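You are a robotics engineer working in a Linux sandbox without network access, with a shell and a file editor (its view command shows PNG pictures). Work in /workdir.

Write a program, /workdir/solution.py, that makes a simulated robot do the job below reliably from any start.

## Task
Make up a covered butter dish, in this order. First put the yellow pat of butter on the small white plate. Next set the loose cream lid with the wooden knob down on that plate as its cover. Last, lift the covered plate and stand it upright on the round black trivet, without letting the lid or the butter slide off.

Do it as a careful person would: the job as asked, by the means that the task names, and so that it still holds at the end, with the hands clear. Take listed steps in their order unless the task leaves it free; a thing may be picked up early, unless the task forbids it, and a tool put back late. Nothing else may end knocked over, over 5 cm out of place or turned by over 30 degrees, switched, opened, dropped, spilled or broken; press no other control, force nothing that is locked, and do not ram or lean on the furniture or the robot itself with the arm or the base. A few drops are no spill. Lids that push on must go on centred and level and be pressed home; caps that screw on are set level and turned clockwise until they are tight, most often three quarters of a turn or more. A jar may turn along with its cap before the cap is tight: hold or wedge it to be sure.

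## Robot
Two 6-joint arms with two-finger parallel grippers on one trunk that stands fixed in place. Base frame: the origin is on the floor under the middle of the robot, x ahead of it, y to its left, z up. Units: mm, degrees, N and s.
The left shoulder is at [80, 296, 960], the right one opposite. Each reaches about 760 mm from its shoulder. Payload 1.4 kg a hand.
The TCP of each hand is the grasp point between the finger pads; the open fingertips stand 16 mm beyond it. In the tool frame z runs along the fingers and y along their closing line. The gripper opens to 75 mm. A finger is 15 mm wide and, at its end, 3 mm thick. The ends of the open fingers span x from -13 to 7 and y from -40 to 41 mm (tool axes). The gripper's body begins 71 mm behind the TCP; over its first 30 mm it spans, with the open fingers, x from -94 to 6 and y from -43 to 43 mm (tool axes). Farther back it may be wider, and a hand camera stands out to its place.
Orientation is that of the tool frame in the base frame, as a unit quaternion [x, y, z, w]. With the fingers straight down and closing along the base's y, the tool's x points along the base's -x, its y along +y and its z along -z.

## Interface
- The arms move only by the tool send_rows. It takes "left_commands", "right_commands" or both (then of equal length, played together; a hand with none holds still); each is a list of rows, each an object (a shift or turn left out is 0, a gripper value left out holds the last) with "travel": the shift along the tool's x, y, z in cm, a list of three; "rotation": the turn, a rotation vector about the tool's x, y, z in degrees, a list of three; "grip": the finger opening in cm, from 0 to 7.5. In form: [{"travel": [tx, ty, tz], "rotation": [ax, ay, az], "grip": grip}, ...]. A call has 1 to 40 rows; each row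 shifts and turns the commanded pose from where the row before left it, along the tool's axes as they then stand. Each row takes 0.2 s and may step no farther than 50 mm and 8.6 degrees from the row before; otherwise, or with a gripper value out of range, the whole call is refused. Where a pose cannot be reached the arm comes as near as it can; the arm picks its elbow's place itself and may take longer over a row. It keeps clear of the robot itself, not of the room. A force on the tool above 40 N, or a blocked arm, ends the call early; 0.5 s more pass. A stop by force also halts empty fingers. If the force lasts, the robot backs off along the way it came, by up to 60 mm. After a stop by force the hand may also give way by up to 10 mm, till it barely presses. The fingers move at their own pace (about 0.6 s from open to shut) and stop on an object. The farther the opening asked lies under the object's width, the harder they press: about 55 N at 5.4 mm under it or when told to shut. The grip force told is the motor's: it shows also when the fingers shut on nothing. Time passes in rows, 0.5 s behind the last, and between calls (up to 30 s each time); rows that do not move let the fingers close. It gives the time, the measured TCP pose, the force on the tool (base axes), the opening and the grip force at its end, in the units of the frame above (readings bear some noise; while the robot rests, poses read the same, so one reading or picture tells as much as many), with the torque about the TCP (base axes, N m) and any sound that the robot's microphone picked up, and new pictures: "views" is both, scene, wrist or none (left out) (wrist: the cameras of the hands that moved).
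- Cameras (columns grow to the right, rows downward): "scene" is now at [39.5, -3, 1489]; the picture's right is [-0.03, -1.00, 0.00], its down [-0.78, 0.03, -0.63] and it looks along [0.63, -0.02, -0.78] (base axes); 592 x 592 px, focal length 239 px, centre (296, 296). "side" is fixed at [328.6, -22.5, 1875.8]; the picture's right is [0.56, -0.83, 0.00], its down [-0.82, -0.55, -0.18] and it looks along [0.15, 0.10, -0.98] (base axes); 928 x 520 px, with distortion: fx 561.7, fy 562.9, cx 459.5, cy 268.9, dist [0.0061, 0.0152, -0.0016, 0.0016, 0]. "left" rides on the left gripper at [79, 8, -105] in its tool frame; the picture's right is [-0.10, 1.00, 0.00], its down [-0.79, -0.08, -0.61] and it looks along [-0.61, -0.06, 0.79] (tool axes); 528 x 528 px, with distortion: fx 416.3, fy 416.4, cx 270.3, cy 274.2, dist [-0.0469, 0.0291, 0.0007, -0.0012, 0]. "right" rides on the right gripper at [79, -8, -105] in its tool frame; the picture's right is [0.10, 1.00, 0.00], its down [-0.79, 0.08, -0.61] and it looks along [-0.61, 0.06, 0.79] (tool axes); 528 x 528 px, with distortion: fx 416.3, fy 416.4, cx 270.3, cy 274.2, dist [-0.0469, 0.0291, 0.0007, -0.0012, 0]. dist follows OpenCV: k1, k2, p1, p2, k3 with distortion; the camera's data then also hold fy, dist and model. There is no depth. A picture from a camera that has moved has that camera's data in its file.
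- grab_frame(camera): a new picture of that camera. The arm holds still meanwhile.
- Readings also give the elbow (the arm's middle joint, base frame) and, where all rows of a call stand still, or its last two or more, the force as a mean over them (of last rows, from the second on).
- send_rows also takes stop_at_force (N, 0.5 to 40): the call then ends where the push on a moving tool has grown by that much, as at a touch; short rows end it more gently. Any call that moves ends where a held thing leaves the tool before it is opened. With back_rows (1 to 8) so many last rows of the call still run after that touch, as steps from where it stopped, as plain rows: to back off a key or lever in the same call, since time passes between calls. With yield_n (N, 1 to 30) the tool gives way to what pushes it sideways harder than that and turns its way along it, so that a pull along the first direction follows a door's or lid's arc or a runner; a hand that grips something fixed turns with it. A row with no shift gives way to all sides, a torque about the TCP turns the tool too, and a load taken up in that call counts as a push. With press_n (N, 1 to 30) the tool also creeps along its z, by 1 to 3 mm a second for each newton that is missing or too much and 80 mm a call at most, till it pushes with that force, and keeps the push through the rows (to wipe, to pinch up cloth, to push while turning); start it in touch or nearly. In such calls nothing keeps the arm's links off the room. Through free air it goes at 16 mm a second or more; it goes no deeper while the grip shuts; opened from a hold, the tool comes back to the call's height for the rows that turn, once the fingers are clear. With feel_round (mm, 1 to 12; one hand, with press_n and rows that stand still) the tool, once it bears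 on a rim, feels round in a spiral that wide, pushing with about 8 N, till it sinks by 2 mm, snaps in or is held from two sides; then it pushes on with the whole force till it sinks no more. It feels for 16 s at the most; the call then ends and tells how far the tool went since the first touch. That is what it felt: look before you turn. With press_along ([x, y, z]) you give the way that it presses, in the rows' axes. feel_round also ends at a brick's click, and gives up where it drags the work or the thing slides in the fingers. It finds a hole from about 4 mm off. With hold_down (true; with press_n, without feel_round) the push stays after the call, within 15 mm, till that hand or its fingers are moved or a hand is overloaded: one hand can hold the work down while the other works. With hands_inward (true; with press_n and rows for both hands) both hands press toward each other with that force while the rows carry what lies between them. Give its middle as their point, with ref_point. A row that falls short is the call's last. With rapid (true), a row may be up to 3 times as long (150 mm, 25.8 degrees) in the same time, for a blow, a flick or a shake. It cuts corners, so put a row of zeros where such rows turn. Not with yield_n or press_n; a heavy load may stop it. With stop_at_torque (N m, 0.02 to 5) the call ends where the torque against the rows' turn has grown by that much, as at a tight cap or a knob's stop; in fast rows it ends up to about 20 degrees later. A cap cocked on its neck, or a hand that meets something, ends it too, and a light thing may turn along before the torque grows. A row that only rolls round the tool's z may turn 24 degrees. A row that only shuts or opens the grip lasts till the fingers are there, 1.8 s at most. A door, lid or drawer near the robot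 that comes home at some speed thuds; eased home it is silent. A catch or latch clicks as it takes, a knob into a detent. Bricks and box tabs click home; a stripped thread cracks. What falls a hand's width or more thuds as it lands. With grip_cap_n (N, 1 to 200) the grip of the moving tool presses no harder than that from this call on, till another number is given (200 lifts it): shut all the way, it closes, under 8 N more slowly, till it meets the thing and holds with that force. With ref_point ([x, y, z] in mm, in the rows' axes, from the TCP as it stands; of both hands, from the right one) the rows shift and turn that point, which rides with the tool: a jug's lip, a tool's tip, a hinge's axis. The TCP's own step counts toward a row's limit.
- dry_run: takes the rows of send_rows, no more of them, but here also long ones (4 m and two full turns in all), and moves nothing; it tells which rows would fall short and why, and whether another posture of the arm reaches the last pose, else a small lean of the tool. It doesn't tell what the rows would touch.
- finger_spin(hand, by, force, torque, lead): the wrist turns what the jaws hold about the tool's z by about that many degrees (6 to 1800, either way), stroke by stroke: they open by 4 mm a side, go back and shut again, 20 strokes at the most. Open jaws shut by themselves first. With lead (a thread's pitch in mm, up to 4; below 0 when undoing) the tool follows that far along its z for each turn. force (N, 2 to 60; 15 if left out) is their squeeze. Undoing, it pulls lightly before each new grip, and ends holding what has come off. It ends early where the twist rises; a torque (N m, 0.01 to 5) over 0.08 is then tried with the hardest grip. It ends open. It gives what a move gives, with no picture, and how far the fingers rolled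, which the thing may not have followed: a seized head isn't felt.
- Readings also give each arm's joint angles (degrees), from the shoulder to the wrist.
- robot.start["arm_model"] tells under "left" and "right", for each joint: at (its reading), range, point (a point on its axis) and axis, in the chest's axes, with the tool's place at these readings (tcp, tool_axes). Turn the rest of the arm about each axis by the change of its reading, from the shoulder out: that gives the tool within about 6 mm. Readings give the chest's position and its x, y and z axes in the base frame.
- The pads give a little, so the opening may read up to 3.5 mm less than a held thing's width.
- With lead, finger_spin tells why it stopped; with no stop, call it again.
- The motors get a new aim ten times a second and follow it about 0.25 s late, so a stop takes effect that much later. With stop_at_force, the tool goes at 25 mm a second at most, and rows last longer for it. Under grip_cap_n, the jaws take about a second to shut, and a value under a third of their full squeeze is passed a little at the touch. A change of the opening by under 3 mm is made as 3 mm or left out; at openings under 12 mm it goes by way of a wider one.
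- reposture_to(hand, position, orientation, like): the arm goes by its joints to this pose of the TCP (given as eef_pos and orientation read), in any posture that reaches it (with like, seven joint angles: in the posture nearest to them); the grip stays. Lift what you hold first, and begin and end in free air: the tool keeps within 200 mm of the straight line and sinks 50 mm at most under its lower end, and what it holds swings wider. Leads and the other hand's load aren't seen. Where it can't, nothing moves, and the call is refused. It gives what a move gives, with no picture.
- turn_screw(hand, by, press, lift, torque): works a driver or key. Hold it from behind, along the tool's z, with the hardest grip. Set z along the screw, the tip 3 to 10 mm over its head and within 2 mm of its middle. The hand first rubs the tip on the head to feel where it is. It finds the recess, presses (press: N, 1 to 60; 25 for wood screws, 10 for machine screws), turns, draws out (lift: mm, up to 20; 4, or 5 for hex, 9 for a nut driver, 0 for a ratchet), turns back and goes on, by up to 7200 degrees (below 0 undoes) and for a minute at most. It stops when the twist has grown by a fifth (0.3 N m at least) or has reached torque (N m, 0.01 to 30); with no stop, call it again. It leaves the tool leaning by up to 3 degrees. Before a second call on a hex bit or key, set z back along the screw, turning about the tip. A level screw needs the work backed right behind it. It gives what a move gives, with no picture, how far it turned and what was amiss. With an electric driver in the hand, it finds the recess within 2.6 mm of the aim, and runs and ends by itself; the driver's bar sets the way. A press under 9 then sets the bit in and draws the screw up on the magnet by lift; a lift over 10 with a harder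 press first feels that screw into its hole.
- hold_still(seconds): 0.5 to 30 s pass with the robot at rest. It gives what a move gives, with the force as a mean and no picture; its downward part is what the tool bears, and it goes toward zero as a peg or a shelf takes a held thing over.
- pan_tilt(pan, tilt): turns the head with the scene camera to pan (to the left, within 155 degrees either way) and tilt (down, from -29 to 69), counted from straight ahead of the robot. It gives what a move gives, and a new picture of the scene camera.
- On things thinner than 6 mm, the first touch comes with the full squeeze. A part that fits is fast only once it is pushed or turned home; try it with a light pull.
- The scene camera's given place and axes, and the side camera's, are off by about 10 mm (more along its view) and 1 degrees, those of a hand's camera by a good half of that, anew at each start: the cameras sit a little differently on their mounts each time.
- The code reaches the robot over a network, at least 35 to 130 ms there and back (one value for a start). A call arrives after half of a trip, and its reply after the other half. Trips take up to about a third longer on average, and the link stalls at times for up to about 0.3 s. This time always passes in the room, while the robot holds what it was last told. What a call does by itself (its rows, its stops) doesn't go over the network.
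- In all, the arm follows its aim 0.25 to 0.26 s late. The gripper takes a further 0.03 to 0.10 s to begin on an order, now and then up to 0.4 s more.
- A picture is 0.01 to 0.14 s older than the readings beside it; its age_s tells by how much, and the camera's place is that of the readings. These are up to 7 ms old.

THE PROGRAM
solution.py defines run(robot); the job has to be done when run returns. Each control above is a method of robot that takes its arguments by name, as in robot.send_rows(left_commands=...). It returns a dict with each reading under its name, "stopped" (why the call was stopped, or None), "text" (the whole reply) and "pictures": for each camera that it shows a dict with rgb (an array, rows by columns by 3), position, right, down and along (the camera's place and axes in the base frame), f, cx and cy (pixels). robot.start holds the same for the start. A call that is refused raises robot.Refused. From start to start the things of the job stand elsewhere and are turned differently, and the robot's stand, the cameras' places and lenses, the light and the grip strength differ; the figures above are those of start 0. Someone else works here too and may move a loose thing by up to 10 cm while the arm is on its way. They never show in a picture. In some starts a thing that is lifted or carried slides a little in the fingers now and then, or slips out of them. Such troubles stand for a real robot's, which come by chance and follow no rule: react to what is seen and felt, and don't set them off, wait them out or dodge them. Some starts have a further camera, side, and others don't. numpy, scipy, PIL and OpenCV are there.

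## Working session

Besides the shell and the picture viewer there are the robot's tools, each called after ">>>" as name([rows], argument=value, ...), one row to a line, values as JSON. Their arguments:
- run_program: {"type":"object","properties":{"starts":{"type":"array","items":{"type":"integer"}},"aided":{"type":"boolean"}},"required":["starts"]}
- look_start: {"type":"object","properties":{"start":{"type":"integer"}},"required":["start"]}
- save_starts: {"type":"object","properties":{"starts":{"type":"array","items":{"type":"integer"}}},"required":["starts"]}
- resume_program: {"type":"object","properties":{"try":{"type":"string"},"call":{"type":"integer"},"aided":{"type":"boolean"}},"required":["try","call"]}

Start 0 reads:
time_s: 0.0
left_eef_pos: [298.1, 244.1, 885.2]
left_orientation: [0.0, 1.0, -0.004, -0.001]
left_ft_force: [0.2, 0.2, 0.0]
left_wrist_torque: [-0.01, -0.01, 0.02]
left_opening: 75.0
left_gripper_force: 0.0
left_joint angles: [10.9, 7.5, 0.0, 118.7, 53.8, 89.5, 10.9]
left_elbow: [113.0, 290.1, 1222.0]
right_eef_pos: [296.4, -246.8, 884.4]
right_orientation: [0.0, 1.0, -0.003, -0.005]
right_ft_force: [0.1, -0.1, 0.1]
right_wrist_torque: [-0.02, 0.02, -0.02]
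right_opening: 75.0
right_gripper_force: 0.1
right_joint angles: [10.9, 7.7, 0.0, 118.8, 54.2, 90.2, 10.9]
right_elbow: [113.9, -289.0, 1221.9]
chest position: [0.1, 0.0, 960.1]
chest axes: [[1.0, 0.0, 0.0], [0.0, 1.0, 0.0], [0.0, 0.0, 1.0]]
head pan, tilt: [-2.0, 51.1]
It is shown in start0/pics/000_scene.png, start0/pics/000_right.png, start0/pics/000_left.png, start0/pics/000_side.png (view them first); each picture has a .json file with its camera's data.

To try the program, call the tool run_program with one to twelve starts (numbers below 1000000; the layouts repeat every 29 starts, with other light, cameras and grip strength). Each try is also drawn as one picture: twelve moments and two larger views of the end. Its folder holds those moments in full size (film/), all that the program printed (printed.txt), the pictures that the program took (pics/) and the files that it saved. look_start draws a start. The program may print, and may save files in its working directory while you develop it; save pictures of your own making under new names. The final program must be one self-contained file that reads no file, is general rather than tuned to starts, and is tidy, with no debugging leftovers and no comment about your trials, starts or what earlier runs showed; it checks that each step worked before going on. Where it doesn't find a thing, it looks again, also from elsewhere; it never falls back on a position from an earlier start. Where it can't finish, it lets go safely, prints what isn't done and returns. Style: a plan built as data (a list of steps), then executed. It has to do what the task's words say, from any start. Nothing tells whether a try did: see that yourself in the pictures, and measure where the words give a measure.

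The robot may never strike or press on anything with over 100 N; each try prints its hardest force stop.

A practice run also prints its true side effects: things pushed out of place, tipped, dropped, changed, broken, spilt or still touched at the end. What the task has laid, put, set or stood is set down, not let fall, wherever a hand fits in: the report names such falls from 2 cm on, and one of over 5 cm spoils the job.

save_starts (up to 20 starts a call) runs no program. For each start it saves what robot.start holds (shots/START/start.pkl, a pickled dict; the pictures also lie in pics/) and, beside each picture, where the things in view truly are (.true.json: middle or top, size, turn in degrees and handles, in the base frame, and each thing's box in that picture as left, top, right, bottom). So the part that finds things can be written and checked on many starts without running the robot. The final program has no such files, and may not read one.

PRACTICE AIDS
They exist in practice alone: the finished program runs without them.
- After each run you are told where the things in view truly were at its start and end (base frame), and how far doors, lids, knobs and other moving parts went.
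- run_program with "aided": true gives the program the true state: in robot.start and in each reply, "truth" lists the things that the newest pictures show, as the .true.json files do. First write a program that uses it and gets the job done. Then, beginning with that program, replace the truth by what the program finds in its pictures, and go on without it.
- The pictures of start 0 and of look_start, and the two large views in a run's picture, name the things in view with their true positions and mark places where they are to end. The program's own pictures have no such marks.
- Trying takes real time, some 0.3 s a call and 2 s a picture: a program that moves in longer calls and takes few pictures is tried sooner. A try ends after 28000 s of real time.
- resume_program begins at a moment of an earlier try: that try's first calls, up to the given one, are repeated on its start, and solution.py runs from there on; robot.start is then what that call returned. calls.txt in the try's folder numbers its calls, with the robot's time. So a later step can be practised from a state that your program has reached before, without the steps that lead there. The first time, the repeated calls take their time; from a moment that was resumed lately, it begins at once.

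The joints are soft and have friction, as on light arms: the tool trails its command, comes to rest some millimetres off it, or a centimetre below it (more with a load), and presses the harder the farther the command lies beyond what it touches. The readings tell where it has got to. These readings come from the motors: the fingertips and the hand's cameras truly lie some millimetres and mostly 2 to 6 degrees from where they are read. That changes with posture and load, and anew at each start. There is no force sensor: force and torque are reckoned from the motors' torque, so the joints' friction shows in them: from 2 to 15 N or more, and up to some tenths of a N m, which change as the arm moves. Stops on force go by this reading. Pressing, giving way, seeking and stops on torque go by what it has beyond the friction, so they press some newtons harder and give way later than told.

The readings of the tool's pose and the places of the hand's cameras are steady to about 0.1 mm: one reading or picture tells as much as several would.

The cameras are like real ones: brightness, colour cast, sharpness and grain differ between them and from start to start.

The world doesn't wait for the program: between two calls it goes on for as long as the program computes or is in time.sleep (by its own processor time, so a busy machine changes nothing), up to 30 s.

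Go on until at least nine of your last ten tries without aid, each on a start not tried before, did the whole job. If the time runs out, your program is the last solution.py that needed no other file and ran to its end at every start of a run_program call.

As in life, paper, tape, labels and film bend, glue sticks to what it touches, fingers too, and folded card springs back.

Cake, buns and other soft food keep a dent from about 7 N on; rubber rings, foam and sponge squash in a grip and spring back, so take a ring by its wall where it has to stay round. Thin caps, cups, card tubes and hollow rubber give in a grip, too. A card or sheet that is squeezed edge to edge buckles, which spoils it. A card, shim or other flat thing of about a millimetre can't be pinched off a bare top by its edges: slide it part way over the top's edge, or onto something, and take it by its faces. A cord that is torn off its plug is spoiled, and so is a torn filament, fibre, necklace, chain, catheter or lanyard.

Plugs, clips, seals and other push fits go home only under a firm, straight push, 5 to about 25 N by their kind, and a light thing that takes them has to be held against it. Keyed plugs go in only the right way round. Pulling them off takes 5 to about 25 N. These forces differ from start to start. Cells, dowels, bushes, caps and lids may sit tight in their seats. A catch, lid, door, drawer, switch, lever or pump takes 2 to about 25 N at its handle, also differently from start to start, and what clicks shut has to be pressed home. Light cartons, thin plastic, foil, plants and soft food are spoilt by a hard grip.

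```bash
cd /workdir; ls -laR . | head -60; cat start0/pics/*.json
```

```text
.:
total 16
drwxr-xr-x  4 agent agent 4096 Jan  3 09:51 .
drwxr-xr-x 22 root  root  4096 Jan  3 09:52 ..
drwxr-xr-x  2 agent agent 4096 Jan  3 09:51 pics
drwxr-xr-x  3 agent agent 4096 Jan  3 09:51 start0

./pics:
total 8
drwxr-xr-x 2 agent agent 4096 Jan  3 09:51 .
drwxr-xr-x 4 agent agent 4096 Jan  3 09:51 ..

./start0:
total 12
drwxr-xr-x 3 agent agent 4096 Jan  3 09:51 .
drwxr-xr-x 4 agent agent 4096 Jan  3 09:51 ..
drwxr-xr-x 2 agent agent 4096 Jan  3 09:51 pics

./start0/pics:
total 1944
drwxr-xr-x 2 agent agent   4096 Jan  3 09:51 .
drwxr-xr-x 3 agent agent   4096 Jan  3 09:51 ..
-rw-r--r-- 1 agent agent    274 Jan  1  1970 000_left.json
-rw-r--r-- 1 agent agent 322931 Jan  1  1970 000_left.png
-rw-r--r-- 1 agent agent    276 Jan  1  1970 000_right.json
-rw-r--r-- 1 agent agent 288419 Jan  1  1970 000_right.png
-rw-r--r-- 1 agent agent    195 Jan  1  1970 000_scene.json
-rw-r--r-- 1 agent agent 545007 Jan  1  1970 000_scene.png
-rw-r--r-- 1 agent agent    273 Jan  1  1970 000_side.json
-rw-r--r-- 1 agent agent 798922 Jan  1  1970 000_side.png
{"position": [218.9, 251.7, 990.7], "right": [0.0969, 0.9952, -0.007], "down": [0.7883, -0.0724, 0.611], "along": [0.6076, -0.0648, -0.7915], "f": 416.3, "cx": 270.3, "cy": 274.2, "fy": 416.4, "dist": [-0.0469, 0.0291, 0.0007, -0.0012, 0], "model": "radial", "age_s": 0.015}{"position": [217.6, -251.0, 989.7], "right": [-0.0977, 0.9952, -0.0042], "down": [0.7939, 0.0805, 0.6027], "along": [0.6001, 0.0556, -0.7979], "f": 416.3, "cx": 270.3, "cy": 274.2, "fy": 416.4, "dist": [-0.0469, 0.0291, 0.0007, -0.0012, 0], "model": "radial", "age_s": 0.026}{"position": [39.5, -3.0, 1489.0], "right": [-0.0342, -0.9994, 0.0], "down": [-0.7776, 0.0266, -0.6281], "along":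 [0.6278, -0.0215, -0.7781], "f": 239.4, "cx": 296.0, "cy": 296.0, "age_s": 0.025}{"position": [328.6, -22.5, 1875.8], "right": [0.5562, -0.8311, 0.0], "down": [-0.8173, -0.547, -0.1814], "along": [0.1507, 0.1009, -0.9834], "f": 561.7, "cx": 459.5, "cy": 268.9, "fy": 562.9, "dist": [0.0061, 0.0152, -0.0016, 0.0016, 0], "model": "radial", "age_s": 0.042}
```

View /workdir/start0/pics/000_scene.png

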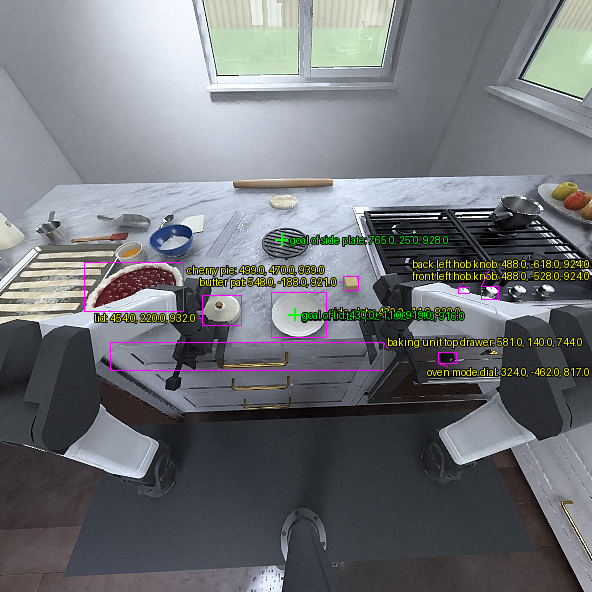

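View /workdir/start0/pics/000_right.png

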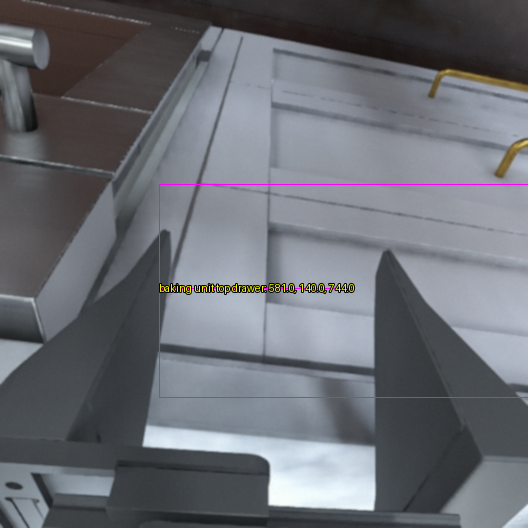

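View /workdir/start0/pics/000_left.png

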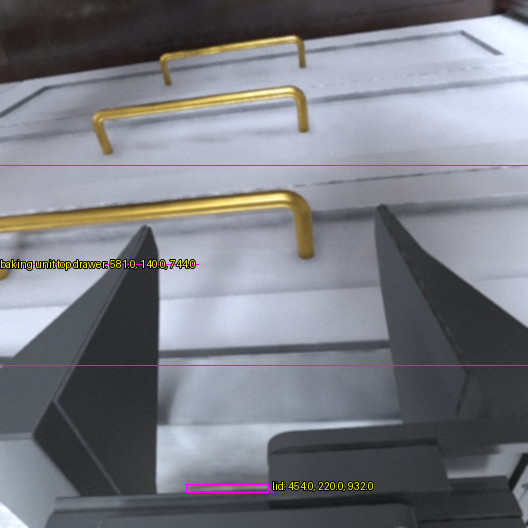

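View /workdir/start0/pics/000_side.png

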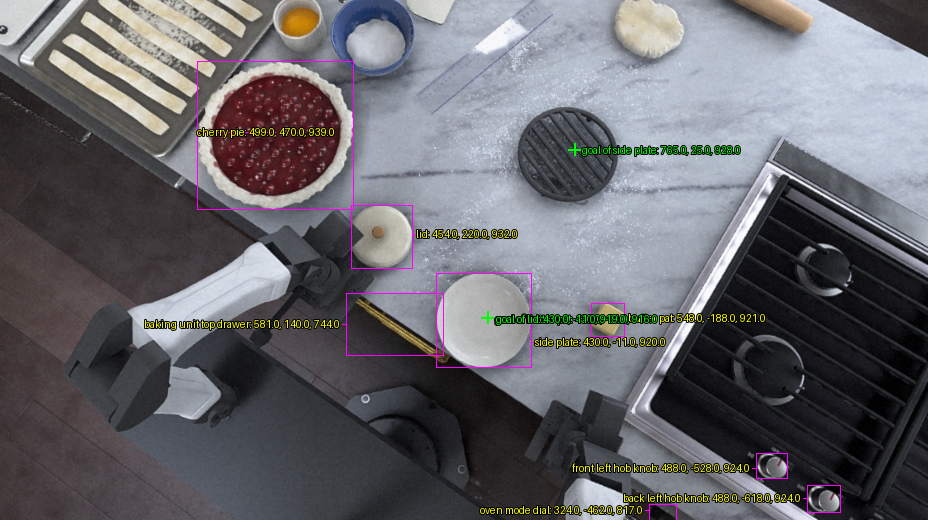

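>>> save_starts(starts=[0,1,2,3,4,5,6,7,8,9,10,11,12,13,14,15,16,17,18,19])

```text
shots/0: start.pkl, pics/000_scene.true.json, pics/000_right.true.json, pics/000_left.true.json, pics/000_side.true.json
shots/1: start.pkl, pics/000_scene.true.json, pics/000_right.true.json, pics/000_left.true.json, pics/000_side.true.json
shots/2: start.pkl, pics/000_scene.true.json, pics/000_right.true.json, pics/000_left.true.json, pics/000_side.true.json
shots/3: start.pkl, pics/000_scene.true.json, pics/000_right.true.json, pics/000_left.true.json, pics/000_side.true.json
shots/4: start.pkl, pics/000_scene.true.json, pics/000_right.true.json, pics/000_left.true.json, pics/000_side.true.json
shots/5: start.pkl, pics/000_scene.true.json, pics/000_right.true.json, pics/000_left.true.json, pics/000_side.true.json
shots/6: start.pkl, pics/000_scene.true.json, pics/000_right.true.json, pics/000_left.true.json, pics/000_side.true.json
shots/7: start.pkl, pics/000_scene.true.json, pics/000_right.true.json, pics/000_left.true.json, pics/000_side.true.json
shots/8: start.pkl, pics/000_scene.true.json, pics/000_right.true.json, pics/000_left.true.json, pics/000_side.true.json
shots/9: start.pkl, pics/000_scene.true.json, pics/000_right.true.json, pics/000_left.true.json, pics/000_side.true.json
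shots/10: start.pkl, pics/000_scene.true.json, pics/000_right.true.json, pics/000_left.true.json, pics/000_side.true.json
shots/11: start.pkl, pics/000_scene.true.json, pics/000_right.true.json, pics/000_left.true.json, pics/000_side.true.json
shots/12: start.pkl, pics/000_scene.true.json, pics/000_right.true.json, pics/000_left.true.json, pics/000_side.true.json
shots/13: start.pkl, pics/000_scene.true.json, pics/000_right.true.json, pics/000_left.true.json, pics/000_side.true.json
shots/14: start.pkl, pics/000_scene.true.json, pics/000_right.true.json, pics/000_left.true.json, pics/000_side.true.json
shots/15: start.pkl, pics/000_scene.true.json, pics/000_right.true.json, pics/000_left.true.json, pics/000_side.true.json
shots/16: start.pkl, pics/000_scene.true.json, pics/000_right.true.json, pics/000_left.true.json, pics/000_side.true.json
shots/17: start.pkl, pics/000_scene.true.json, pics/000_right.true.json, pics/000_left.true.json, pics/000_side.true.json
shots/18: start.pkl, pics/000_scene.true.json, pics/000_right.true.json, pics/000_left.true.json, pics/000_side.true.json
shots/19: start.pkl, pics/000_scene.true.json, pics/000_right.true.json, pics/000_left.true.json, pics/000_side.true.json
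```

```bash
cd /workdir; ls -R shots | head -40; nproc; free -g; python3 -c "import cv2, scipy, numpy, PIL; print(cv2.__version__, scipy.__version__, numpy.__version__, PIL.__version__)"; python3 --version; pip list 2>/dev/null
```

```text
shots:
0
1
10
11
12
13
14
15
16
17
18
19
2
3
4
5
6
7
8
9

shots/0:
pics
start.pkl

shots/0/pics:
000_left.json
000_left.png
000_left.true.json
000_right.json
000_right.png
000_right.true.json
000_scene.json
000_scene.png
000_scene.true.json
000_side.json
000_side.png
000_side.true.json

2
               total        used        free      shared  buff/cache   available
Mem:               3           0           3           0           0           3
Swap:              0           0           0
4.12.0 1.16.1 2.3.5 12.3.0
Python 3.13.15
```

```bash
cd /workdir; cat shots/0/pics/000_scene.true.json; echo; cat shots/0/pics/000_side.true.json; echo; python3 -c "
import pickle
s=pickle.load(open('shots/0/start.pkl','rb'))
for k,v in s.items():
    if k=='pictures':
        for c,p in v.items(): print(c,{a:(b if a!='rgb' else b.shape) for a,b in p.items()})
    else: print(k,':',v)
"
```

```text
{"time_s": 0.0, "things": [{"name": "butter pat", "centre": [548.0, -188.0, 921.0], "corners": [[570.0, -205.0, 916.0], [568.0, -169.0, 926.0], [526.0, -170.0, 914.0], [528.0, -207.0, 927.0]], "top_z": 932.0, "box": [343, 276, 358, 290]}, {"name": "butter plate", "top": [430.0, -11.0, 916.0], "size": [92.0, 92.0], "yaw": -93.0}, {"name": "lid", "centre": [454.0, 220.0, 932.0], "size": [112.0, 112.0, 44.0], "yaw": -90.0, "tilt": 0, "foot_top_z": [910.0, 954.0], "handles": [[454.0, 220.0, 949.0]], "box": [202, 295, 241, 325]}, {"name": "side plate", "centre": [430.0, -11.0, 920.0], "size": [160.0, 158.0, 20.0], "yaw": -93.0, "tilt": 0, "foot_top_z": [910.0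, 930.0], "box": [271, 292, 326, 337]}, {"name": "trivet", "top": [765.0, 25.0, 928.0], "size": [122.0, 122.0], "yaw": 69.0}, {"name": "oven mode dial", "centre": [324.0, -462.0, 817.0], "handles": [[321.0, -462.0, 817.0]], "moves": "turns", "axis": [1.0, 0.0, 0.0], "pivot": [335.0, -462.0, 817.0], "now": 0.0, "shut_open": [0.0, 270.0], "box": [438, 352, 456, 363]}, {"name": "cherry pie", "centre": [499.0, 470.0, 939.0], "size": [266.0, 266.0, 44.0], "yaw": -90.0, "tilt": 0, "foot_top_z": [917.0, 961.0], "box": [84, 262, 183, 311]}, {"name": "baking unit top drawer", "centre": [581.0, 140.0, 744.0], "handles": [[341.0, 140.0, 771.0]], "moves": "slides", "axis": [-1.0, 0.0, 0.0], "now": 0.0, "shut_open": [0.0, 420.0], "box": [110, 342, 383, 370]}, {"name": "front left hob knob", "centre": [488.0, -528.0, 924.0], "handles": [[488.0, -528.0, 929.0]], "moves": "turns", "axis": [0.0, 0.0, 1.0], "pivot": [488.0, -528.0, 912.0], "now": 0.0, "shut_open": [0.0, 180.0], "box": [458, 287, 469, 293]}, {"name": "back left hob knob", "centre": [488.0, -618.0, 924.0], "handles": [[488.0, -618.0, 929.0]], "moves": "turns", "axis": [0.0, 0.0, 1.0], "pivot": [488.0, -618.0, 912.0], "now": 0.0, "shut_open": [0.0, 180.0], "box": [481, 286, 498, 299]}]}
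{"time_s": 0.0, "things": [{"name": "butter pat", "centre": [548.0, -188.0, 921.0], "corners": [[570.0, -205.0, 916.0], [568.0, -169.0, 926.0], [526.0, -170.0, 914.0], [528.0, -207.0, 927.0]], "top_z": 932.0, "box": [591, 303, 624, 336]}, {"name": "butter plate", "top": [430.0, -11.0, 916.0], "size": [92.0, 92.0], "yaw": -93.0}, {"name": "lid", "centre": [454.0, 220.0, 932.0], "size": [112.0, 112.0, 44.0], "yaw": -90.0, "tilt": 0, "foot_top_z": [910.0, 954.0], "handles": [[454.0, 220.0, 949.0]], "box": [351, 205, 412, 268]}, {"name": "side plate", "centre": [430.0, -11.0, 920.0], "size": [160.0, 158.0, 20.0], "yaw": -93.0, "tilt": 0, "foot_top_z": [910.0, 930.0], "box": [436, 273, 531, 367]}, {"name": "trivet", "top": [765.0, 25.0, 928.0], "size": [122.0, 122.0], "yaw": 69.0}, {"name": "oven mode dial", "centre": [324.0, -462.0, 817.0], "handles": [[321.0, -462.0, 817.0]], "moves": "turns", "axis": [1.0, 0.0, 0.0], "pivot": [335.0, -462.0, 817.0], "now": 0.0, "shut_open": [0.0, 270.0], "box": [649, 504, 676, 529]}, {"name": "cherry pie", "centre": [499.0, 470.0, 939.0], "size": [266.0, 266.0, 44.0], "yaw": -90.0, "tilt": 0, "foot_top_z": [917.0, 961.0], "box": [197, 61, 353, 209]}, {"name": "baking unit top drawer", "centre": [581.0, 140.0, 744.0], "handles": [[341.0, 140.0, 771.0]], "moves": "slides", "axis": [-1.0, 0.0, 0.0], "now": 0.0, "shut_open": [0.0, 420.0], "box": [346, 293, 443, 355]}, {"name": "front left hob knob", "centre": [488.0, -528.0, 924.0], "handles": [[488.0, -528.0, 929.0]], "moves": "turns", "axis": [0.0, 0.0, 1.0], "pivot": [488.0, -528.0, 912.0], "now": 0.0, "shut_open": [0.0, 180.0], "box": [756, 453, 787, 478]}, {"name": "back left hob knob", "centre": [488.0, -618.0, 924.0], "handles": [[488.0, -618.0, 929.0]], "moves": "turns", "axis": [0.0,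 0.0, 1.0], "pivot": [488.0, -618.0, 912.0], "now": 0.0, "shut_open": [0.0, 180.0], "box": [807, 485, 840, 512]}]}
stopped : None
text : time_s: 0.0
left_eef_pos: [298.1, 244.1, 885.2]
left_orientation: [0.0, 1.0, -0.004, -0.001]
left_ft_force: [0.2, 0.2, 0.0]
left_wrist_torque: [-0.01, -0.01, 0.02]
left_opening: 75.0
left_gripper_force: 0.0
left_joint angles: [10.9, 7.5, 0.0, 118.7, 53.8, 89.5, 10.9]
left_elbow: [113.0, 290.1, 1222.0]
right_eef_pos: [296.4, -246.8, 884.4]
right_orientation: [0.0, 1.0, -0.003, -0.005]
right_ft_force: [0.1, -0.1, 0.1]
right_wrist_torque: [-0.02, 0.02, -0.02]
right_opening: 75.0
right_gripper_force: 0.1
right_joint angles: [10.9, 7.7, 0.0, 118.8, 54.2, 90.2, 10.9]
right_elbow: [113.9, -289.0, 1221.9]
chest position: [0.1, 0.0, 960.1]
chest axes: [[1.0, 0.0, 0.0], [0.0, 1.0, 0.0], [0.0, 0.0, 1.0]]
head pan, tilt: [-2.0, 51.1]
time_s : 0.0
left_eef_pos : [298.1, 244.1, 885.2]
left_orientation : [0.0, 1.0, -0.004, -0.001]
left_ft_force : [0.2, 0.2, 0.0]
left_wrist_torque : [-0.01, -0.01, 0.02]
left_opening : 75.0
left_gripper_force : 0.0
left_joint angles : [10.9, 7.5, 0.0, 118.7, 53.8, 89.5, 10.9]
left_elbow : [113.0, 290.1, 1222.0]
right_eef_pos : [296.4, -246.8, 884.4]
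right_orientation : [0.0, 1.0, -0.003, -0.005]
right_ft_force : [0.1, -0.1, 0.1]
right_wrist_torque : [-0.02, 0.02, -0.02]
right_opening : 75.0
right_gripper_force : 0.1
right_joint angles : [10.9, 7.7, 0.0, 118.8, 54.2, 90.2, 10.9]
right_elbow : [113.9, -289.0, 1221.9]
chest position : [0.1, 0.0, 960.1]
chest axes : [[1.0, 0.0, 0.0], [0.0, 1.0, 0.0], [0.0, 0.0, 1.0]]
head pan, tilt : [-2.0, 51.1]
scene {'position': array([  39.5,   -3. , 1489. ]), 'right': array([-0.0342, -0.9994,  0.    ]), 'down': array([-0.7776,  0.0266, -0.6281]), 'along': array([ 0.6278, -0.0215, -0.7781]), 'f': 239.4, 'cx': 296.0, 'cy': 296.0, 'age_s': 0.025, 'rgb': (592, 592, 3)}
right {'position': array([ 217.6, -251. ,  989.7]), 'right': array([-0.0977,  0.9952, -0.0042]), 'down': array([0.7939, 0.0805, 0.6027]), 'along': array([ 0.6001,  0.0556, -0.7979]), 'f': 416.3, 'cx': 270.3, 'cy': 274.2, 'fy': 416.4, 'dist': array([-0.0469,  0.0291,  0.0007, -0.0012,  0.    ]), 'model': 'radial', 'age_s': 0.026, 'rgb': (528, 528, 3)}
left {'position': array([218.9, 251.7, 990.7]), 'right': array([ 0.0969,  0.9952, -0.007 ]), 'down': array([ 0.7883, -0.0724,  0.611 ]), 'along': array([ 0.6076, -0.0648, -0.7915]), 'f': 416.3, 'cx': 270.3, 'cy': 274.2, 'fy': 416.4, 'dist': array([-0.0469,  0.0291,  0.0007, -0.0012,  0.    ]), 'model': 'radial', 'age_s': 0.015, 'rgb': (528, 528, 3)}
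side {'position': array([ 328.6,  -22.5, 1875.8]), 'right': array([ 0.5562, -0.8311,  0.    ]), 'down': array([-0.8173, -0.547 , -0.1814]), 'along': array([ 0.1507,  0.1009, -0.9834]), 'f': 561.7, 'cx': 459.5, 'cy': 268.9, 'fy': 562.9, 'dist': array([ 0.0061,  0.0152, -0.0016,  0.0016,  0.    ]), 'model': 'radial', 'age_s': 0.042, 'rgb': (520, 928, 3)}
arm_model : {'left': {'at': [10.92, 7.5, 0.0, 118.71, 53.77, 89.54, 10.93], 'range': [[-148.0, 173.0], [-88.0, 118.0], [0.0, 0.0], [2.0, 175.0], [-88.0, 88.0], [2.0, 178.0], [-118.0, 118.0]], 'point': [[60.0, 300.0, -40.9], [79.6, 296.2, 0.0], [79.6, 296.2, 0.0], [113.5, 289.7, 261.7], [342.4, 245.5, 165.4], [381.2, 238.0, 91.4], [342.4, 245.2, 56.1]], 'axis': [[0.0, 0.0, -1.0], [0.1894, 0.9819, 0.0], [0.0, 0.0, 0.0], [0.1894, 0.9819, 0.0], [0.1894, 0.9819, 0.0], [0.9819, -0.1894, 0.0004], [0.0011, 0.0079, 1.0]], 'slides': [False, False, False, False, False, False, False], 'tcp': [298.2, 244.2, -74.8], 'tool_axes': [[-1.0, -0.0002, 0.0011], [-0.0002, 1.0, -0.0079], [-0.0011, -0.0079, -1.0]]}, 'right': {'at': [10.91, 7.72, 0.0, 118.79, 54.15, 90.23, 10.92], 'range': [[-148.0, 173.0], [-88.0, 118.0], [0.0, 0.0], [2.0, 175.0], [-88.0, 88.0], [2.0, 178.0], [-118.0, 118.0]], 'point': [[60.0, -300.0, -40.9], [79.6, -296.2, 0.0], [79.6, -296.2, 0.0], [114.4, -289.5, 261.6], [342.9, -245.5, 164.1], [380.8, -238.2, 89.7], [341.7, -245.9, 54.8]], 'axis': [[0.0, 0.0, 1.0], [-0.1892, 0.9819, 0.0], [0.0, 0.0, 0.0], [-0.1892, 0.9819, 0.0], [-0.1892, 0.9819, 0.0], [-0.9819, -0.1892, 0.0114], [-0.0104, -0.0061, -0.9999]], 'slides': [False, False, False, False, False, False, False], 'tcp': [296.3, -246.7, -75.7], 'tool_axes': [[-0.9999, 0.0003, 0.0104], [0.0002, 1.0, -0.0061], [-0.0104, -0.0061, -0.9999]]}}
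```

```bash
cd /workdir; cat > sheet.py <<'E'
import sys, pickle, numpy as np, cv2
ims=[]
for s in range(20):
    st=pickle.load(open(f'shots/{s}/start.pkl','rb'))
    im=st['pictures']['scene']['rgb'][130:430,46:546].copy()
    cv2.putText(im,str(s),(5,20),0,0.7,(255,255,0),2)
    ims.append(im)
for k in range(2):
    sub=ims[k*10:k*10+10]+[np.zeros_like(ims[0])]*2
    sh=np.vstack([np.hstack(sub[i*3:i*3+3]) for i in range(4)])
    cv2.imwrite(f'pics/sheet{k}.png',sh[...,::-1])
E
python3 sheet.py
```

```text
(no output)
```

View /workdir/pics/sheet0.png

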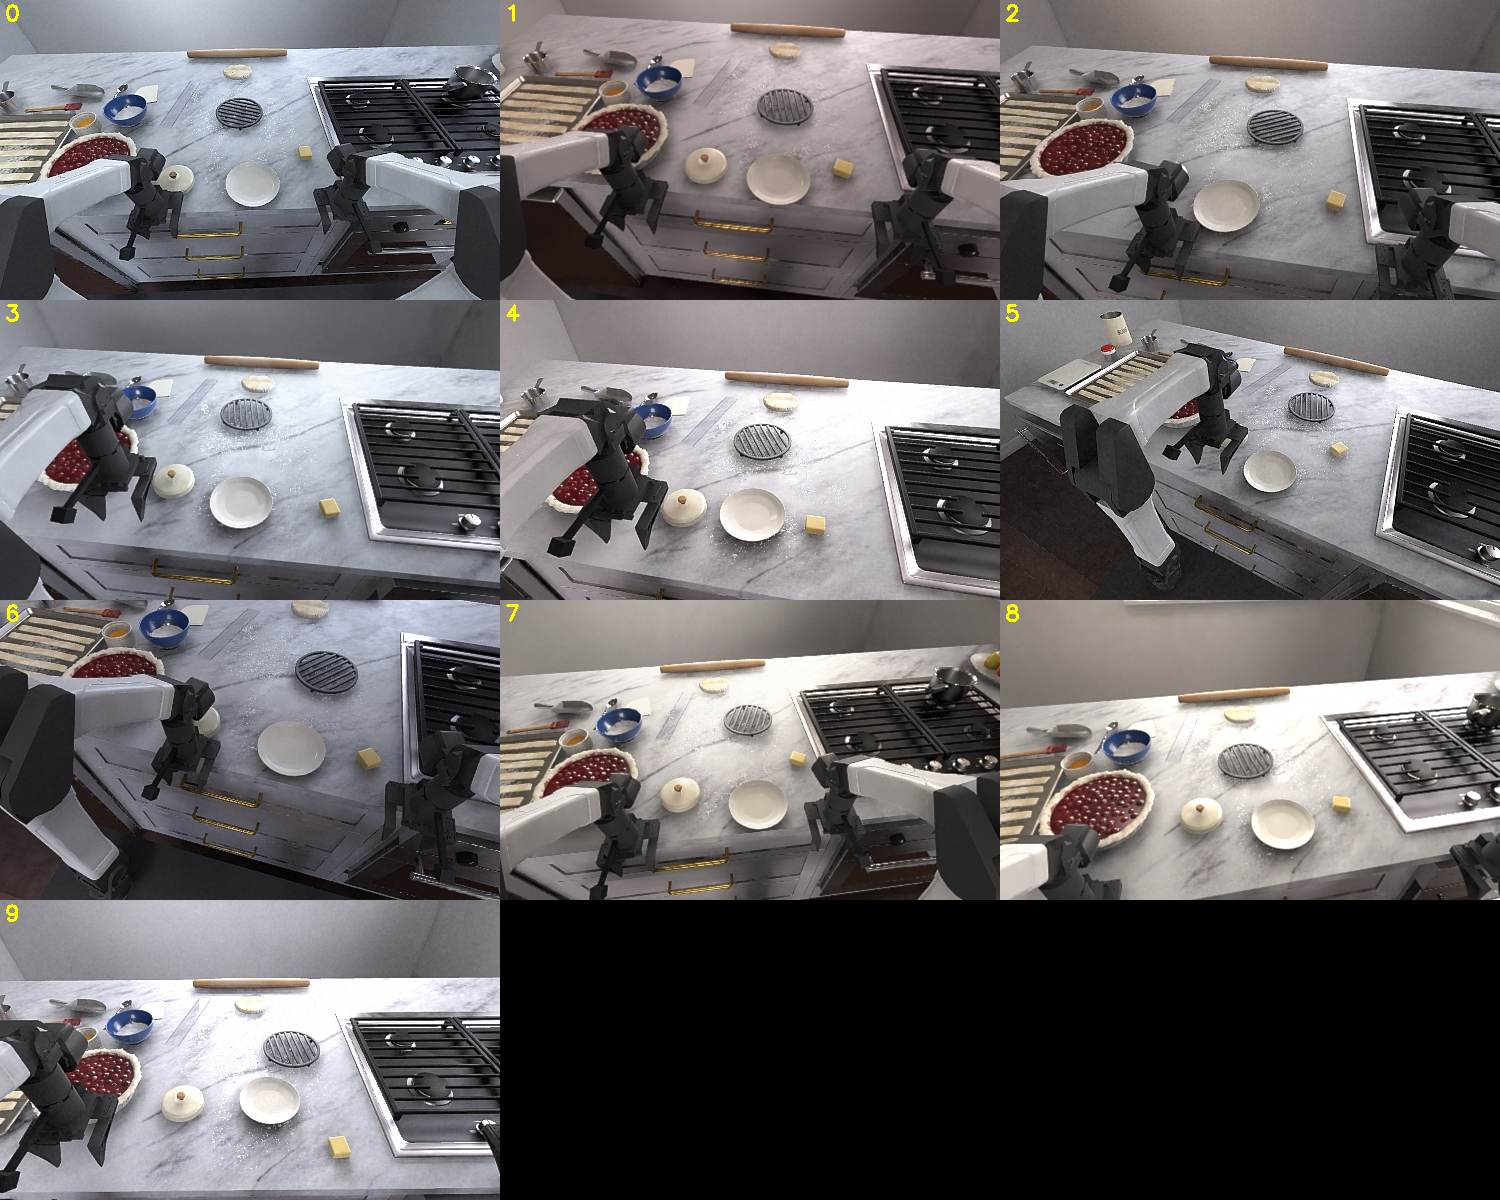

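View /workdir/pics/sheet1.png

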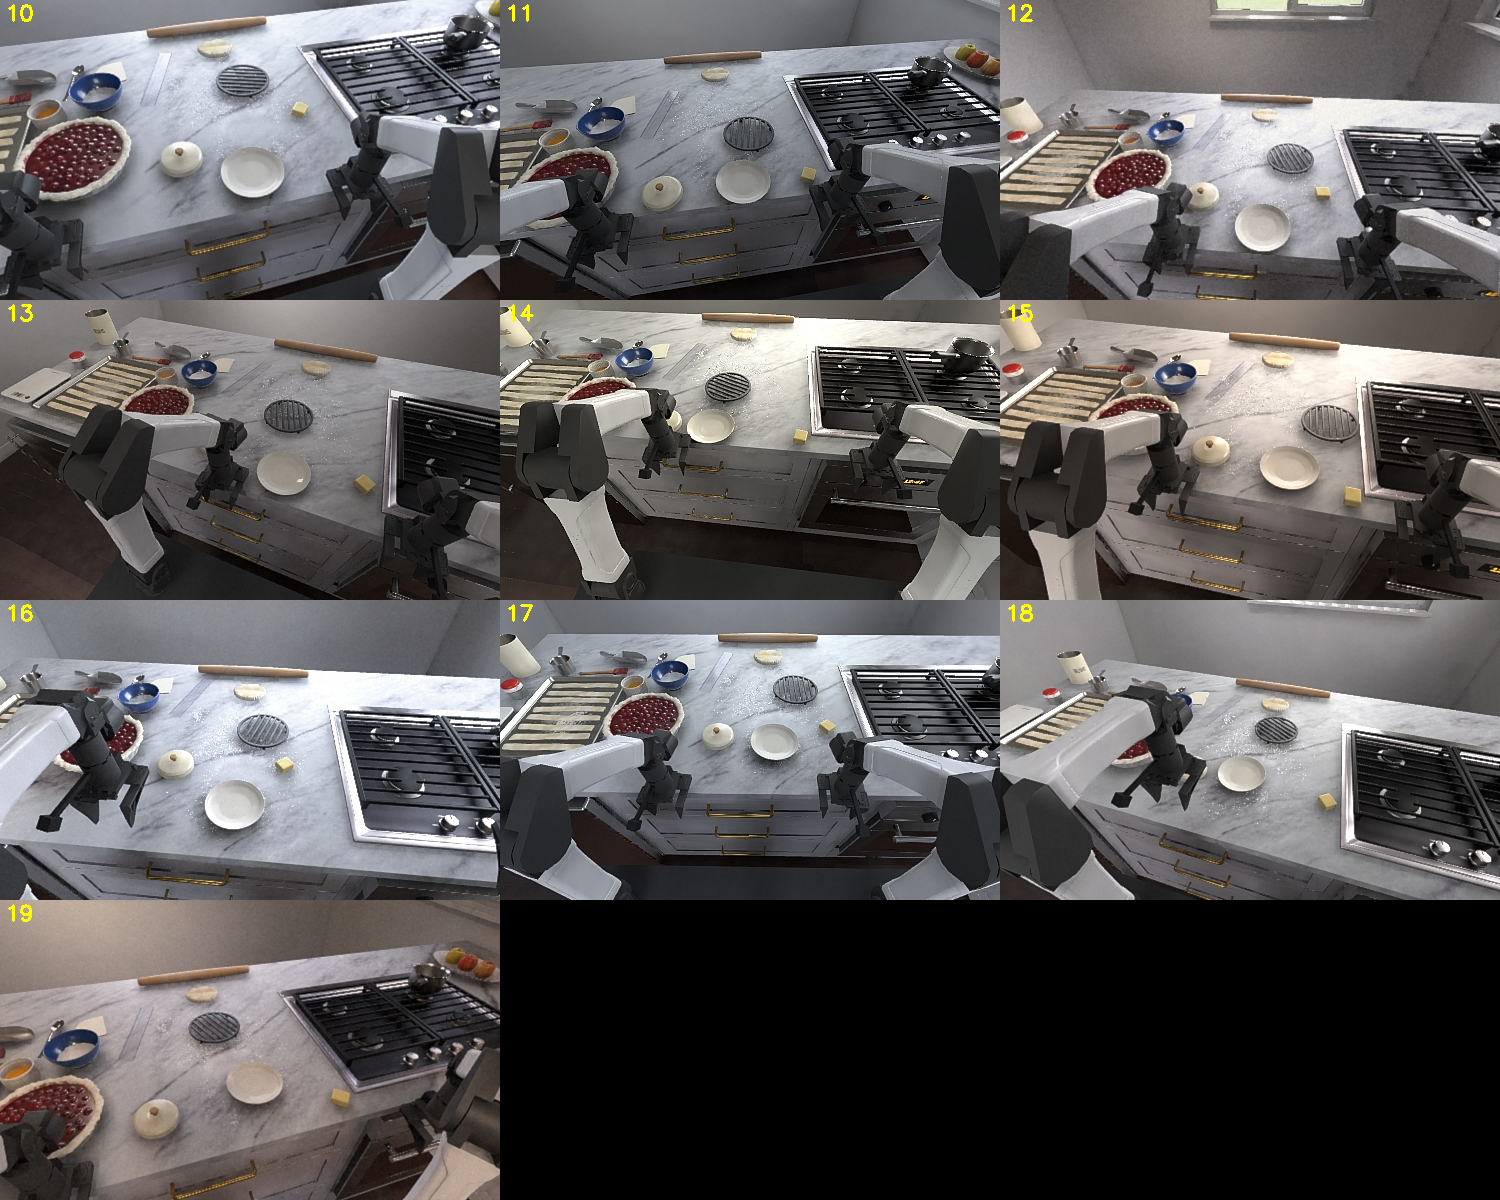

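```bash
cd /workdir; python3 -c "
import json,pickle,numpy as np
for s in range(20):
    t={}
    for c in ('scene','side'):
        try:
            for x in json.load(open(f'shots/{s}/pics/000_{c}.true.json'))['things']: t[x['name']]=x
        except FileNotFoundError: pass
    st=pickle.load(open(f'shots/{s}/start.pkl','rb'))
    b=t['butter pat']; c=np.array(b['corners'])
    print(s,'B',b['centre'],np.round([np.linalg.norm(c[i,:2]-c[(i+1)%4,:2]) for i in range(2)]),b['top_z'],round(np.degrees(np.arctan2(*(c[1]-c[0])[1::-1]))),'P',t['side plate']['centre'],t['side plate']['size'],t['butter plate']['size'],'L',t['lid']['centre'],t['lid']['size'],'T',t['trivet']['top'],t['trivet']['size'],t['trivet']['yaw'],'pie',t['cherry pie']['centre'],list(st['pictures']),st['head pan, tilt'],st['left_eef_pos'],st['chest position'])
"
```

```text
0 B [548.0, -188.0, 921.0] [36. 42.] 932.0 93 P [430.0, -11.0, 920.0] [160.0, 158.0, 20.0] [92.0, 92.0] L [454.0, 220.0, 932.0] [112.0, 112.0, 44.0] T [765.0, 25.0, 928.0] [122.0, 122.0] 69.0 pie [499.0, 470.0, 939.0] ['scene', 'right', 'left', 'side'] [-2.0, 51.1] [298.1, 244.1, 885.2] [0.1, 0.0, 960.1]
1 B [517.0, -190.0, 921.0] [36. 41.] 932.0 159 P [461.0, -23.0, 920.0] [160.0, 158.0, 20.0] [92.0, 92.0] L [489.0, 170.0, 932.0] [112.0, 112.0, 44.0] T [756.0, -30.0, 928.0] [122.0, 122.0] 9.0 pie [534.0, 420.0, 939.0] ['scene', 'right', 'left', 'side'] [7.3, 50.7] [306.0, 300.4, 885.4] [-0.0, -0.1, 959.9]
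2 B [524.0, -120.0, 921.0] [41. 37.] 932.0 162 P [470.0, 142.0, 920.0] [160.0, 158.0, 20.0] [92.0, 92.0] L [539.0, 320.0, 932.0] [112.0, 112.0, 44.0] T [800.0, 57.0, 928.0] [122.0, 122.0] 120.0 pie [584.0, 570.0, 939.0] ['scene', 'right', 'left', 'side'] [10.5, 45.2] [300.0, 246.2, 886.0] [-0.1, -0.0, 959.9]
3 B [445.0, -145.0, 921.0] [37. 42.] 932.0 106 P [440.0, 77.0, 920.0] [160.0, 158.0, 20.0] [92.0, 92.0] L [494.0, 270.0, 932.0] [112.0, 112.0, 44.0] T [811.0, 105.0, 928.0] [122.0, 122.0] 10.0 pie [539.0, 520.0, 939.0] ['scene', 'right', 'left', 'side'] [6.2, 47.2] [307.9, 301.8, 1033.1] [0.3, -0.1, 960.0]
4 B [480.0, -54.0, 921.0] [42. 37.] 932.0 89 P [485.0, 96.0, 920.0] [160.0, 158.0, 20.0] [92.0, 92.0] L [483.0, 270.0, 932.0] [112.0, 112.0, 44.0] T [772.0, 115.0, 928.0] [122.0, 122.0] 27.0 pie [528.0, 520.0, 939.0] ['scene', 'right', 'left', 'side'] [10.7, 43.6] [305.1, 302.8, 1033.2] [0.1, -0.1, 960.0]
5 B [617.0, 20.0, 921.0] [41. 37.] 932.0 148 P [432.0, 186.0, 920.0] [160.0, 158.0, 20.0] [92.0, 92.0] L [523.0, 370.0, 932.0] [112.0, 112.0, 44.0] T [794.0, 168.0, 928.0] [122.0, 122.0] -163.0 pie [568.0, 620.0, 939.0] ['scene', 'right', 'left', 'side'] [26.8, 51.9] [306.2, 302.5, 1033.2] [-0.1, -0.1, 960.1]
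6 B [461.0, -151.0, 921.0] [36. 42.] 932.0 127 P [440.0, 28.0, 920.0] [160.0, 158.0, 20.0] [92.0, 92.0] L [462.0, 270.0, 932.0] [112.0, 112.0, 44.0] T [738.0, -18.0, 928.0] [122.0, 122.0] 138.0 pie [507.0, 520.0, 939.0] ['scene', 'right', 'left', 'side'] [14.7, 57.5] [299.2, 246.7, 884.0] [-0.0, 0.1, 960.0]
7 B [580.0, -219.0, 921.0] [37. 42.] 932.0 149 P [426.0, -70.0, 920.0] [160.0, 158.0, 20.0] [92.0, 92.0] L [490.0, 144.0, 932.0] [112.0, 112.0, 44.0] T [801.0, -85.0, 928.0] [122.0, 122.0] 161.0 pie [535.0, 394.0, 939.0] ['scene', 'right', 'left', 'side'] [-6.0, 47.4] [299.4, 243.7, 884.7] [0.1, -0.0, 960.0]
8 B [537.0, -361.0, 921.0] [36. 42.] 932.0 159 P [499.0, -183.0, 920.0] [160.0, 158.0, 20.0] [92.0, 92.0] L [568.0, 20.0, 932.0] [112.0, 112.0, 44.0] T [770.0, -135.0, 928.0] [122.0, 122.0] -172.0 pie [613.0, 270.0, 939.0] ['scene', 'right', 'left', 'side'] [-11.1, 39.6] [301.8, 245.6, 886.4] [-0.2, -0.0, 960.0]
9 B [392.0, -210.0, 921.0] [36. 42.] 932.0 96 P [531.0, -59.0, 920.0] [160.0, 158.0, 20.0] [92.0, 92.0] L [528.0, 170.0, 932.0] [112.0, 112.0, 44.0] T [745.0, -142.0, 928.0] [122.0, 122.0] 9.0 pie [573.0, 420.0, 939.0] ['scene', 'right', 'left', 'side'] [-0.9, 42.9] [305.4, 302.1, 1032.9] [-0.0, 0.1, 960.1]
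10 B [644.0, -353.0, 921.0] [42. 38.] 932.0 138 P [448.0, -149.0, 920.0] [160.0, 158.0, 20.0] [92.0, 92.0] L [541.0, 20.0, 932.0] [112.0, 112.0, 44.0] T [835.0, -220.0, 928.0] [122.0, 122.0] -109.0 pie [586.0, 270.0, 939.0] ['scene', 'right', 'left', 'side'] [-15.4, 50.9] [302.9, 299.9, 888.9] [0.1, -0.2, 960.1]Traceback (most recent call last):
  File "<string>", line 11, in <module>
    print(s,'B',b['centre'],np.round([np.linalg.norm(c[i,:2]-c[(i+1)%4,:2]) for i in range(2)]),b['top_z'],round(np.degrees(np.arctan2(*(c[1]-c[0])[1::-1]))),'P',t['side plate']['centre'],t['side plate']['size'],t['butter plate']['size'],'L',t['lid']['centre'],t['lid']['size'],'T',t['trivet']['top'],t['trivet']['size'],t['trivet']['yaw'],'pie',t['cherry pie']['centre'],list(st['pictures']),st['head pan, tilt'],st['left_eef_pos'],st['chest position'])
                                                                                                                                                                                                                                                                                          ~~~~~~~~~~~^^^^^^^
KeyError: 'top'
```

```bash
cd /workdir; python3 -c "
import json,pickle,numpy as np
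for s in range(11,20):
    t={}
    for c in ('scene','side'):
        try:
            for x in json.load(open(f'shots/{s}/pics/000_{c}.true.json'))['things']: t[x['name']]=x
        except FileNotFoundError: pass
    st=pickle.load(open(f'shots/{s}/start.pkl','rb'))
    b=t['butter pat']; c=np.array(b['corners'])
    print(s,'B',b['centre'],'P',t['side plate']['centre'],'L',t.get('lid',{}).get('centre'),'T',t['trivet'],'pie',t['cherry pie']['centre'])
for s in range(20):
    st=pickle.load(open(f'shots/{s}/start.pkl','rb'))
    p=st['pictures']
    t={x['name']:x for x in json.load(open(f'shots/{s}/pics/000_scene.true.json'))['things']}
    print(s,st['left_eef_pos'],st['right_eef_pos'],st['right_orientation'],p['scene']['rgb'].shape,p['scene']['f'],p['scene'].get('dist'),p['left']['rgb'].shape,p['left']['f'],t['baking unit top drawer']['handles'] if 'baking unit top drawer' in t else None,t.get('baking unit top drawer',{}).get('axis'))
"
```

```text
11 B [460.0, -260.0, 921.0] P [464.0, -62.0, 920.0] L [463.0, 170.0, 932.0] T {'name': 'trivet', 'centre': [675.0, -111.0, 919.0], 'size': [180.0, 180.0, 18.0], 'yaw': -11.0, 'tilt': 0, 'foot_top_z': [910.0, 928.0], 'box': [494, 120, 602, 220]} pie [509.0, 421.0, 939.0]
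12 B [573.0, -176.0, 921.0] P [428.0, 16.0, 920.0] L [530.0, 220.0, 932.0] T {'name': 'trivet', 'top': [745.0, -78.0, 928.0], 'size': [122.0, 122.0], 'yaw': 19.0} pie [575.0, 470.0, 939.0]
13 B [489.0, -130.0, 921.0] P [442.0, 97.0, 920.0] L [490.0, 353.0, 932.0] T {'name': 'trivet', 'centre': [699.0, 155.0, 919.0], 'size': [180.0, 180.0, 18.0], 'yaw': 18.0, 'tilt': 0, 'foot_top_z': [910.0, 928.0], 'box': [315, 403, 432, 525]} pie [535.0, 603.0, 939.0]
14 B [552.0, -94.0, 921.0] P [566.0, 205.0, 920.0] L [576.0, 370.0, 932.0] T {'name': 'trivet', 'centre': [788.0, 185.0, 919.0], 'size': [180.0, 180.0, 18.0], 'yaw': 66.0, 'tilt': 0, 'foot_top_z': [910.0, 928.0], 'box': [238, 237, 348, 344]} pie [621.0, 620.0, 939.0]
15 B [505.0, -149.0, 921.0] P [568.0, 16.0, 920.0] L [590.0, 245.0, 932.0] T {'name': 'trivet', 'centre': [790.0, -88.0, 919.0], 'size': [180.0, 180.0, 18.0], 'yaw': 4.0, 'tilt': 0, 'foot_top_z': [910.0, 928.0], 'box': [540, 183, 635, 276]} pie [635.0, 495.0, 939.0]
16 B [606.0, -63.0, 921.0] P [446.0, 69.0, 920.0] L [581.0, 270.0, 932.0] T {'name': 'trivet', 'top': [765.0, 12.0, 928.0], 'size': [122.0, 122.0], 'yaw': 163.0} pie [626.0, 520.0, 939.0]
17 B [614.0, -262.0, 921.0] P [540.0, -73.0, 920.0] L [568.0, 120.0, 932.0] T {'name': 'trivet', 'top': [823.0, -170.0, 928.0], 'size': [122.0, 122.0], 'yaw': 0.0} pie [613.0, 370.0, 939.0]
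18 B [505.0, -89.0, 921.0] P [537.0, 193.0, 920.0] L [513.0, 370.0, 932.0] T {'name': 'trivet', 'top': [817.0, 133.0, 928.0], 'size': [122.0, 122.0], 'yaw': -123.0} pie [558.0, 620.0, 939.0]
19 B [414.0, -430.0, 921.0] P [530.0, -222.0, 920.0] L [490.0, 51.0, 932.0] T {'name': 'trivet', 'top': [824.0, -169.0, 928.0], 'size': [122.0, 122.0], 'yaw': 23.0} pie [535.0, 301.0, 939.0]
0 [298.1, 244.1, 885.2] [296.4, -246.8, 884.4] [0.0, 1.0, -0.003, -0.005] (592, 592, 3) 239.4 None (528, 528, 3) 416.3 [[341.0, 140.0, 771.0]] [-1.0, 0.0, 0.0]
1 [306.0, 300.4, 885.4] [306.9, -300.0, 884.3] [-0.005, 1.0, -0.004, 0.004] (592, 592, 3) 276.1 None (528, 528, 3) 416.3 [[391.0, 90.0, 771.0]] [-1.0, 0.0, 0.0]
2 [300.0, 246.2, 886.0] [300.1, -243.6, 884.9] [0.0, 1.0, 0.005, 0.004] (592, 592, 3) 294.8 None (528, 528, 3) 416.3 [[341.0, 240.0, 771.0]] [-1.0, 0.0, 0.0]
3 [307.9, 301.8, 1033.1] [236.8, -462.7, 1034.4] [0.003, 1.0, -0.004, 0.0] (592, 592, 3) 274.2 None (528, 528, 3) 416.3 [[291.0, 190.0, 771.0]] [-1.0, 0.0, 0.0]
4 [305.1, 302.8, 1033.2] [237.1, -460.1, 1033.2] [0.003, 1.0, 0.003, 0.001] (592, 592, 3) 302.5 None (528, 528, 3) 416.3 [[291.0, 190.0, 771.0]] [-1.0, 0.0, 0.0]
5 [306.2, 302.5, 1033.2] [237.9, -461.0, 1034.0] [0.003, 1.0, 0.001, 0.004] (592, 592, 3) 233.0 None (528, 528, 3) 416.3 [[291.0, 290.0, 771.0]] [-1.0, 0.0, 0.0]
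6 [299.2, 246.7, 884.0] [297.4, -246.0, 883.8] [-0.001, 1.0, -0.003, -0.002] (592, 592, 3) 285.0 None (528, 528, 3) 416.3 [[341.0, 190.0, 771.0]] [-1.0, 0.0, 0.0]
7 [299.4, 243.7, 884.7] [299.1, -244.1, 884.1] [0.0, 1.0, 0.003, 0.001] (592, 592, 3) 256.5 None (528, 528, 3) 416.3 [[341.0, 140.0, 771.0]] [-1.0, 0.0, 0.0]
8 [301.8, 245.6, 886.4] [251.1, -589.6, 885.9] [0.001, 1.0, 0.0, 0.003] (592, 592, 3) 288.3 None (528, 528, 3) 416.3 [[341.0, -60.0, 771.0]] [-1.0, 0.0, 0.0]
9 [305.4, 302.1, 1032.9] [236.5, -462.2, 1034.4] [0.004, 1.0, -0.004, -0.001] (592, 592, 3) 282.1 None (528, 528, 3) 416.3 [[291.0, 90.0, 771.0]] [-1.0, 0.0, 0.0]
10 [302.9, 299.9, 888.9] [292.2, -376.5, 883.9] [-0.003, 1.0, 0.001, 0.001] (592, 592, 3) 285.3 None (528, 528, 3) 416.3 None None
11 [306.5, 302.4, 866.2] [305.0, -297.7, 884.5] [-0.004, 1.0, 0.004, 0.0] (592, 592, 3) 231.3 None (528, 528, 3) 416.3 [[391.0, 90.0, 771.0]] [-1.0, 0.0, 0.0]
12 [298.4, 244.9, 884.2] [299.2, -245.5, 884.4] [-0.001, 1.0, -0.003, 0.002] (592, 592, 3) 230.4 None (528, 528, 3) 416.3 [[341.0, 140.0, 771.0]] [-1.0, 0.0, 0.0]
13 [301.2, 243.5, 885.2] [299.0, -243.8, 884.2] [-0.005, 1.0, -0.004, 0.002] (592, 592, 3) 229.5 None (528, 528, 3) 416.3 [[341.0, 240.0, 771.0]] [-1.0, 0.0, 0.0]
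14 [396.9, 303.6, 885.3] [398.4, -300.6, 884.0] [-0.001, 1.0, 0.003, 0.003] (592, 592, 3) 225.3 None (528, 528, 3) 416.3 [[491.0, 290.0, 771.0]] [-1.0, 0.0, 0.0]
15 [397.1, 302.9, 885.6] [397.2, -300.6, 884.6] [0.001, 1.0, 0.004, 0.0] (592, 592, 3) 288.7 None (528, 528, 3) 416.3 [[441.0, 240.0, 771.0]] [-1.0, 0.0, 0.0]
16 [306.1, 302.8, 1033.2] [234.8, -460.2, 1034.5] [0.004, 1.0, 0.002, -0.004] (592, 592, 3) 268.5 None (528, 528, 3) 416.3 [[291.0, 190.0, 771.0]] [-1.0, 0.0, 0.0]
17 [298.9, 242.0, 884.7] [299.0, -245.8, 884.2] [0.0, 1.0, -0.002, 0.001] (592, 592, 3) 229.4 None (528, 528, 3) 416.3 [[341.0, 40.0, 771.0]] [-1.0, 0.0, 0.0]
18 [305.5, 299.0, 1032.0] [238.0, -461.4, 1033.7] [0.003, 1.0, 0.001, 0.003] (592, 592, 3) 227.2 None (528, 528, 3) 416.3 [[291.0, 290.0, 771.0]] [-1.0, 0.0, 0.0]
19 [300.8, 246.3, 885.0] [233.1, -600.4, 885.8] [0.002, 1.0, -0.004, -0.002] (592, 592, 3) 274.5 None (528, 528, 3) 416.3 [[341.0, -60.0, 771.0]] [-1.0, 0.0, 0.0]
```

```bash
cd /workdir; python3 -c "
import pickle,numpy as np,cv2,json
ims=[]
for s in (4,9):
    st=pickle.load(open(f'shots/{s}/start.pkl','rb'))
    ims.append(np.hstack([cv2.resize(st['pictures'][c]['rgb'],(528,528)) for c in ('left','right')]))
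cv2.imwrite('pics/a.png',np.vstack(ims)[...,::-1])
"
```

```text
(no output)
```

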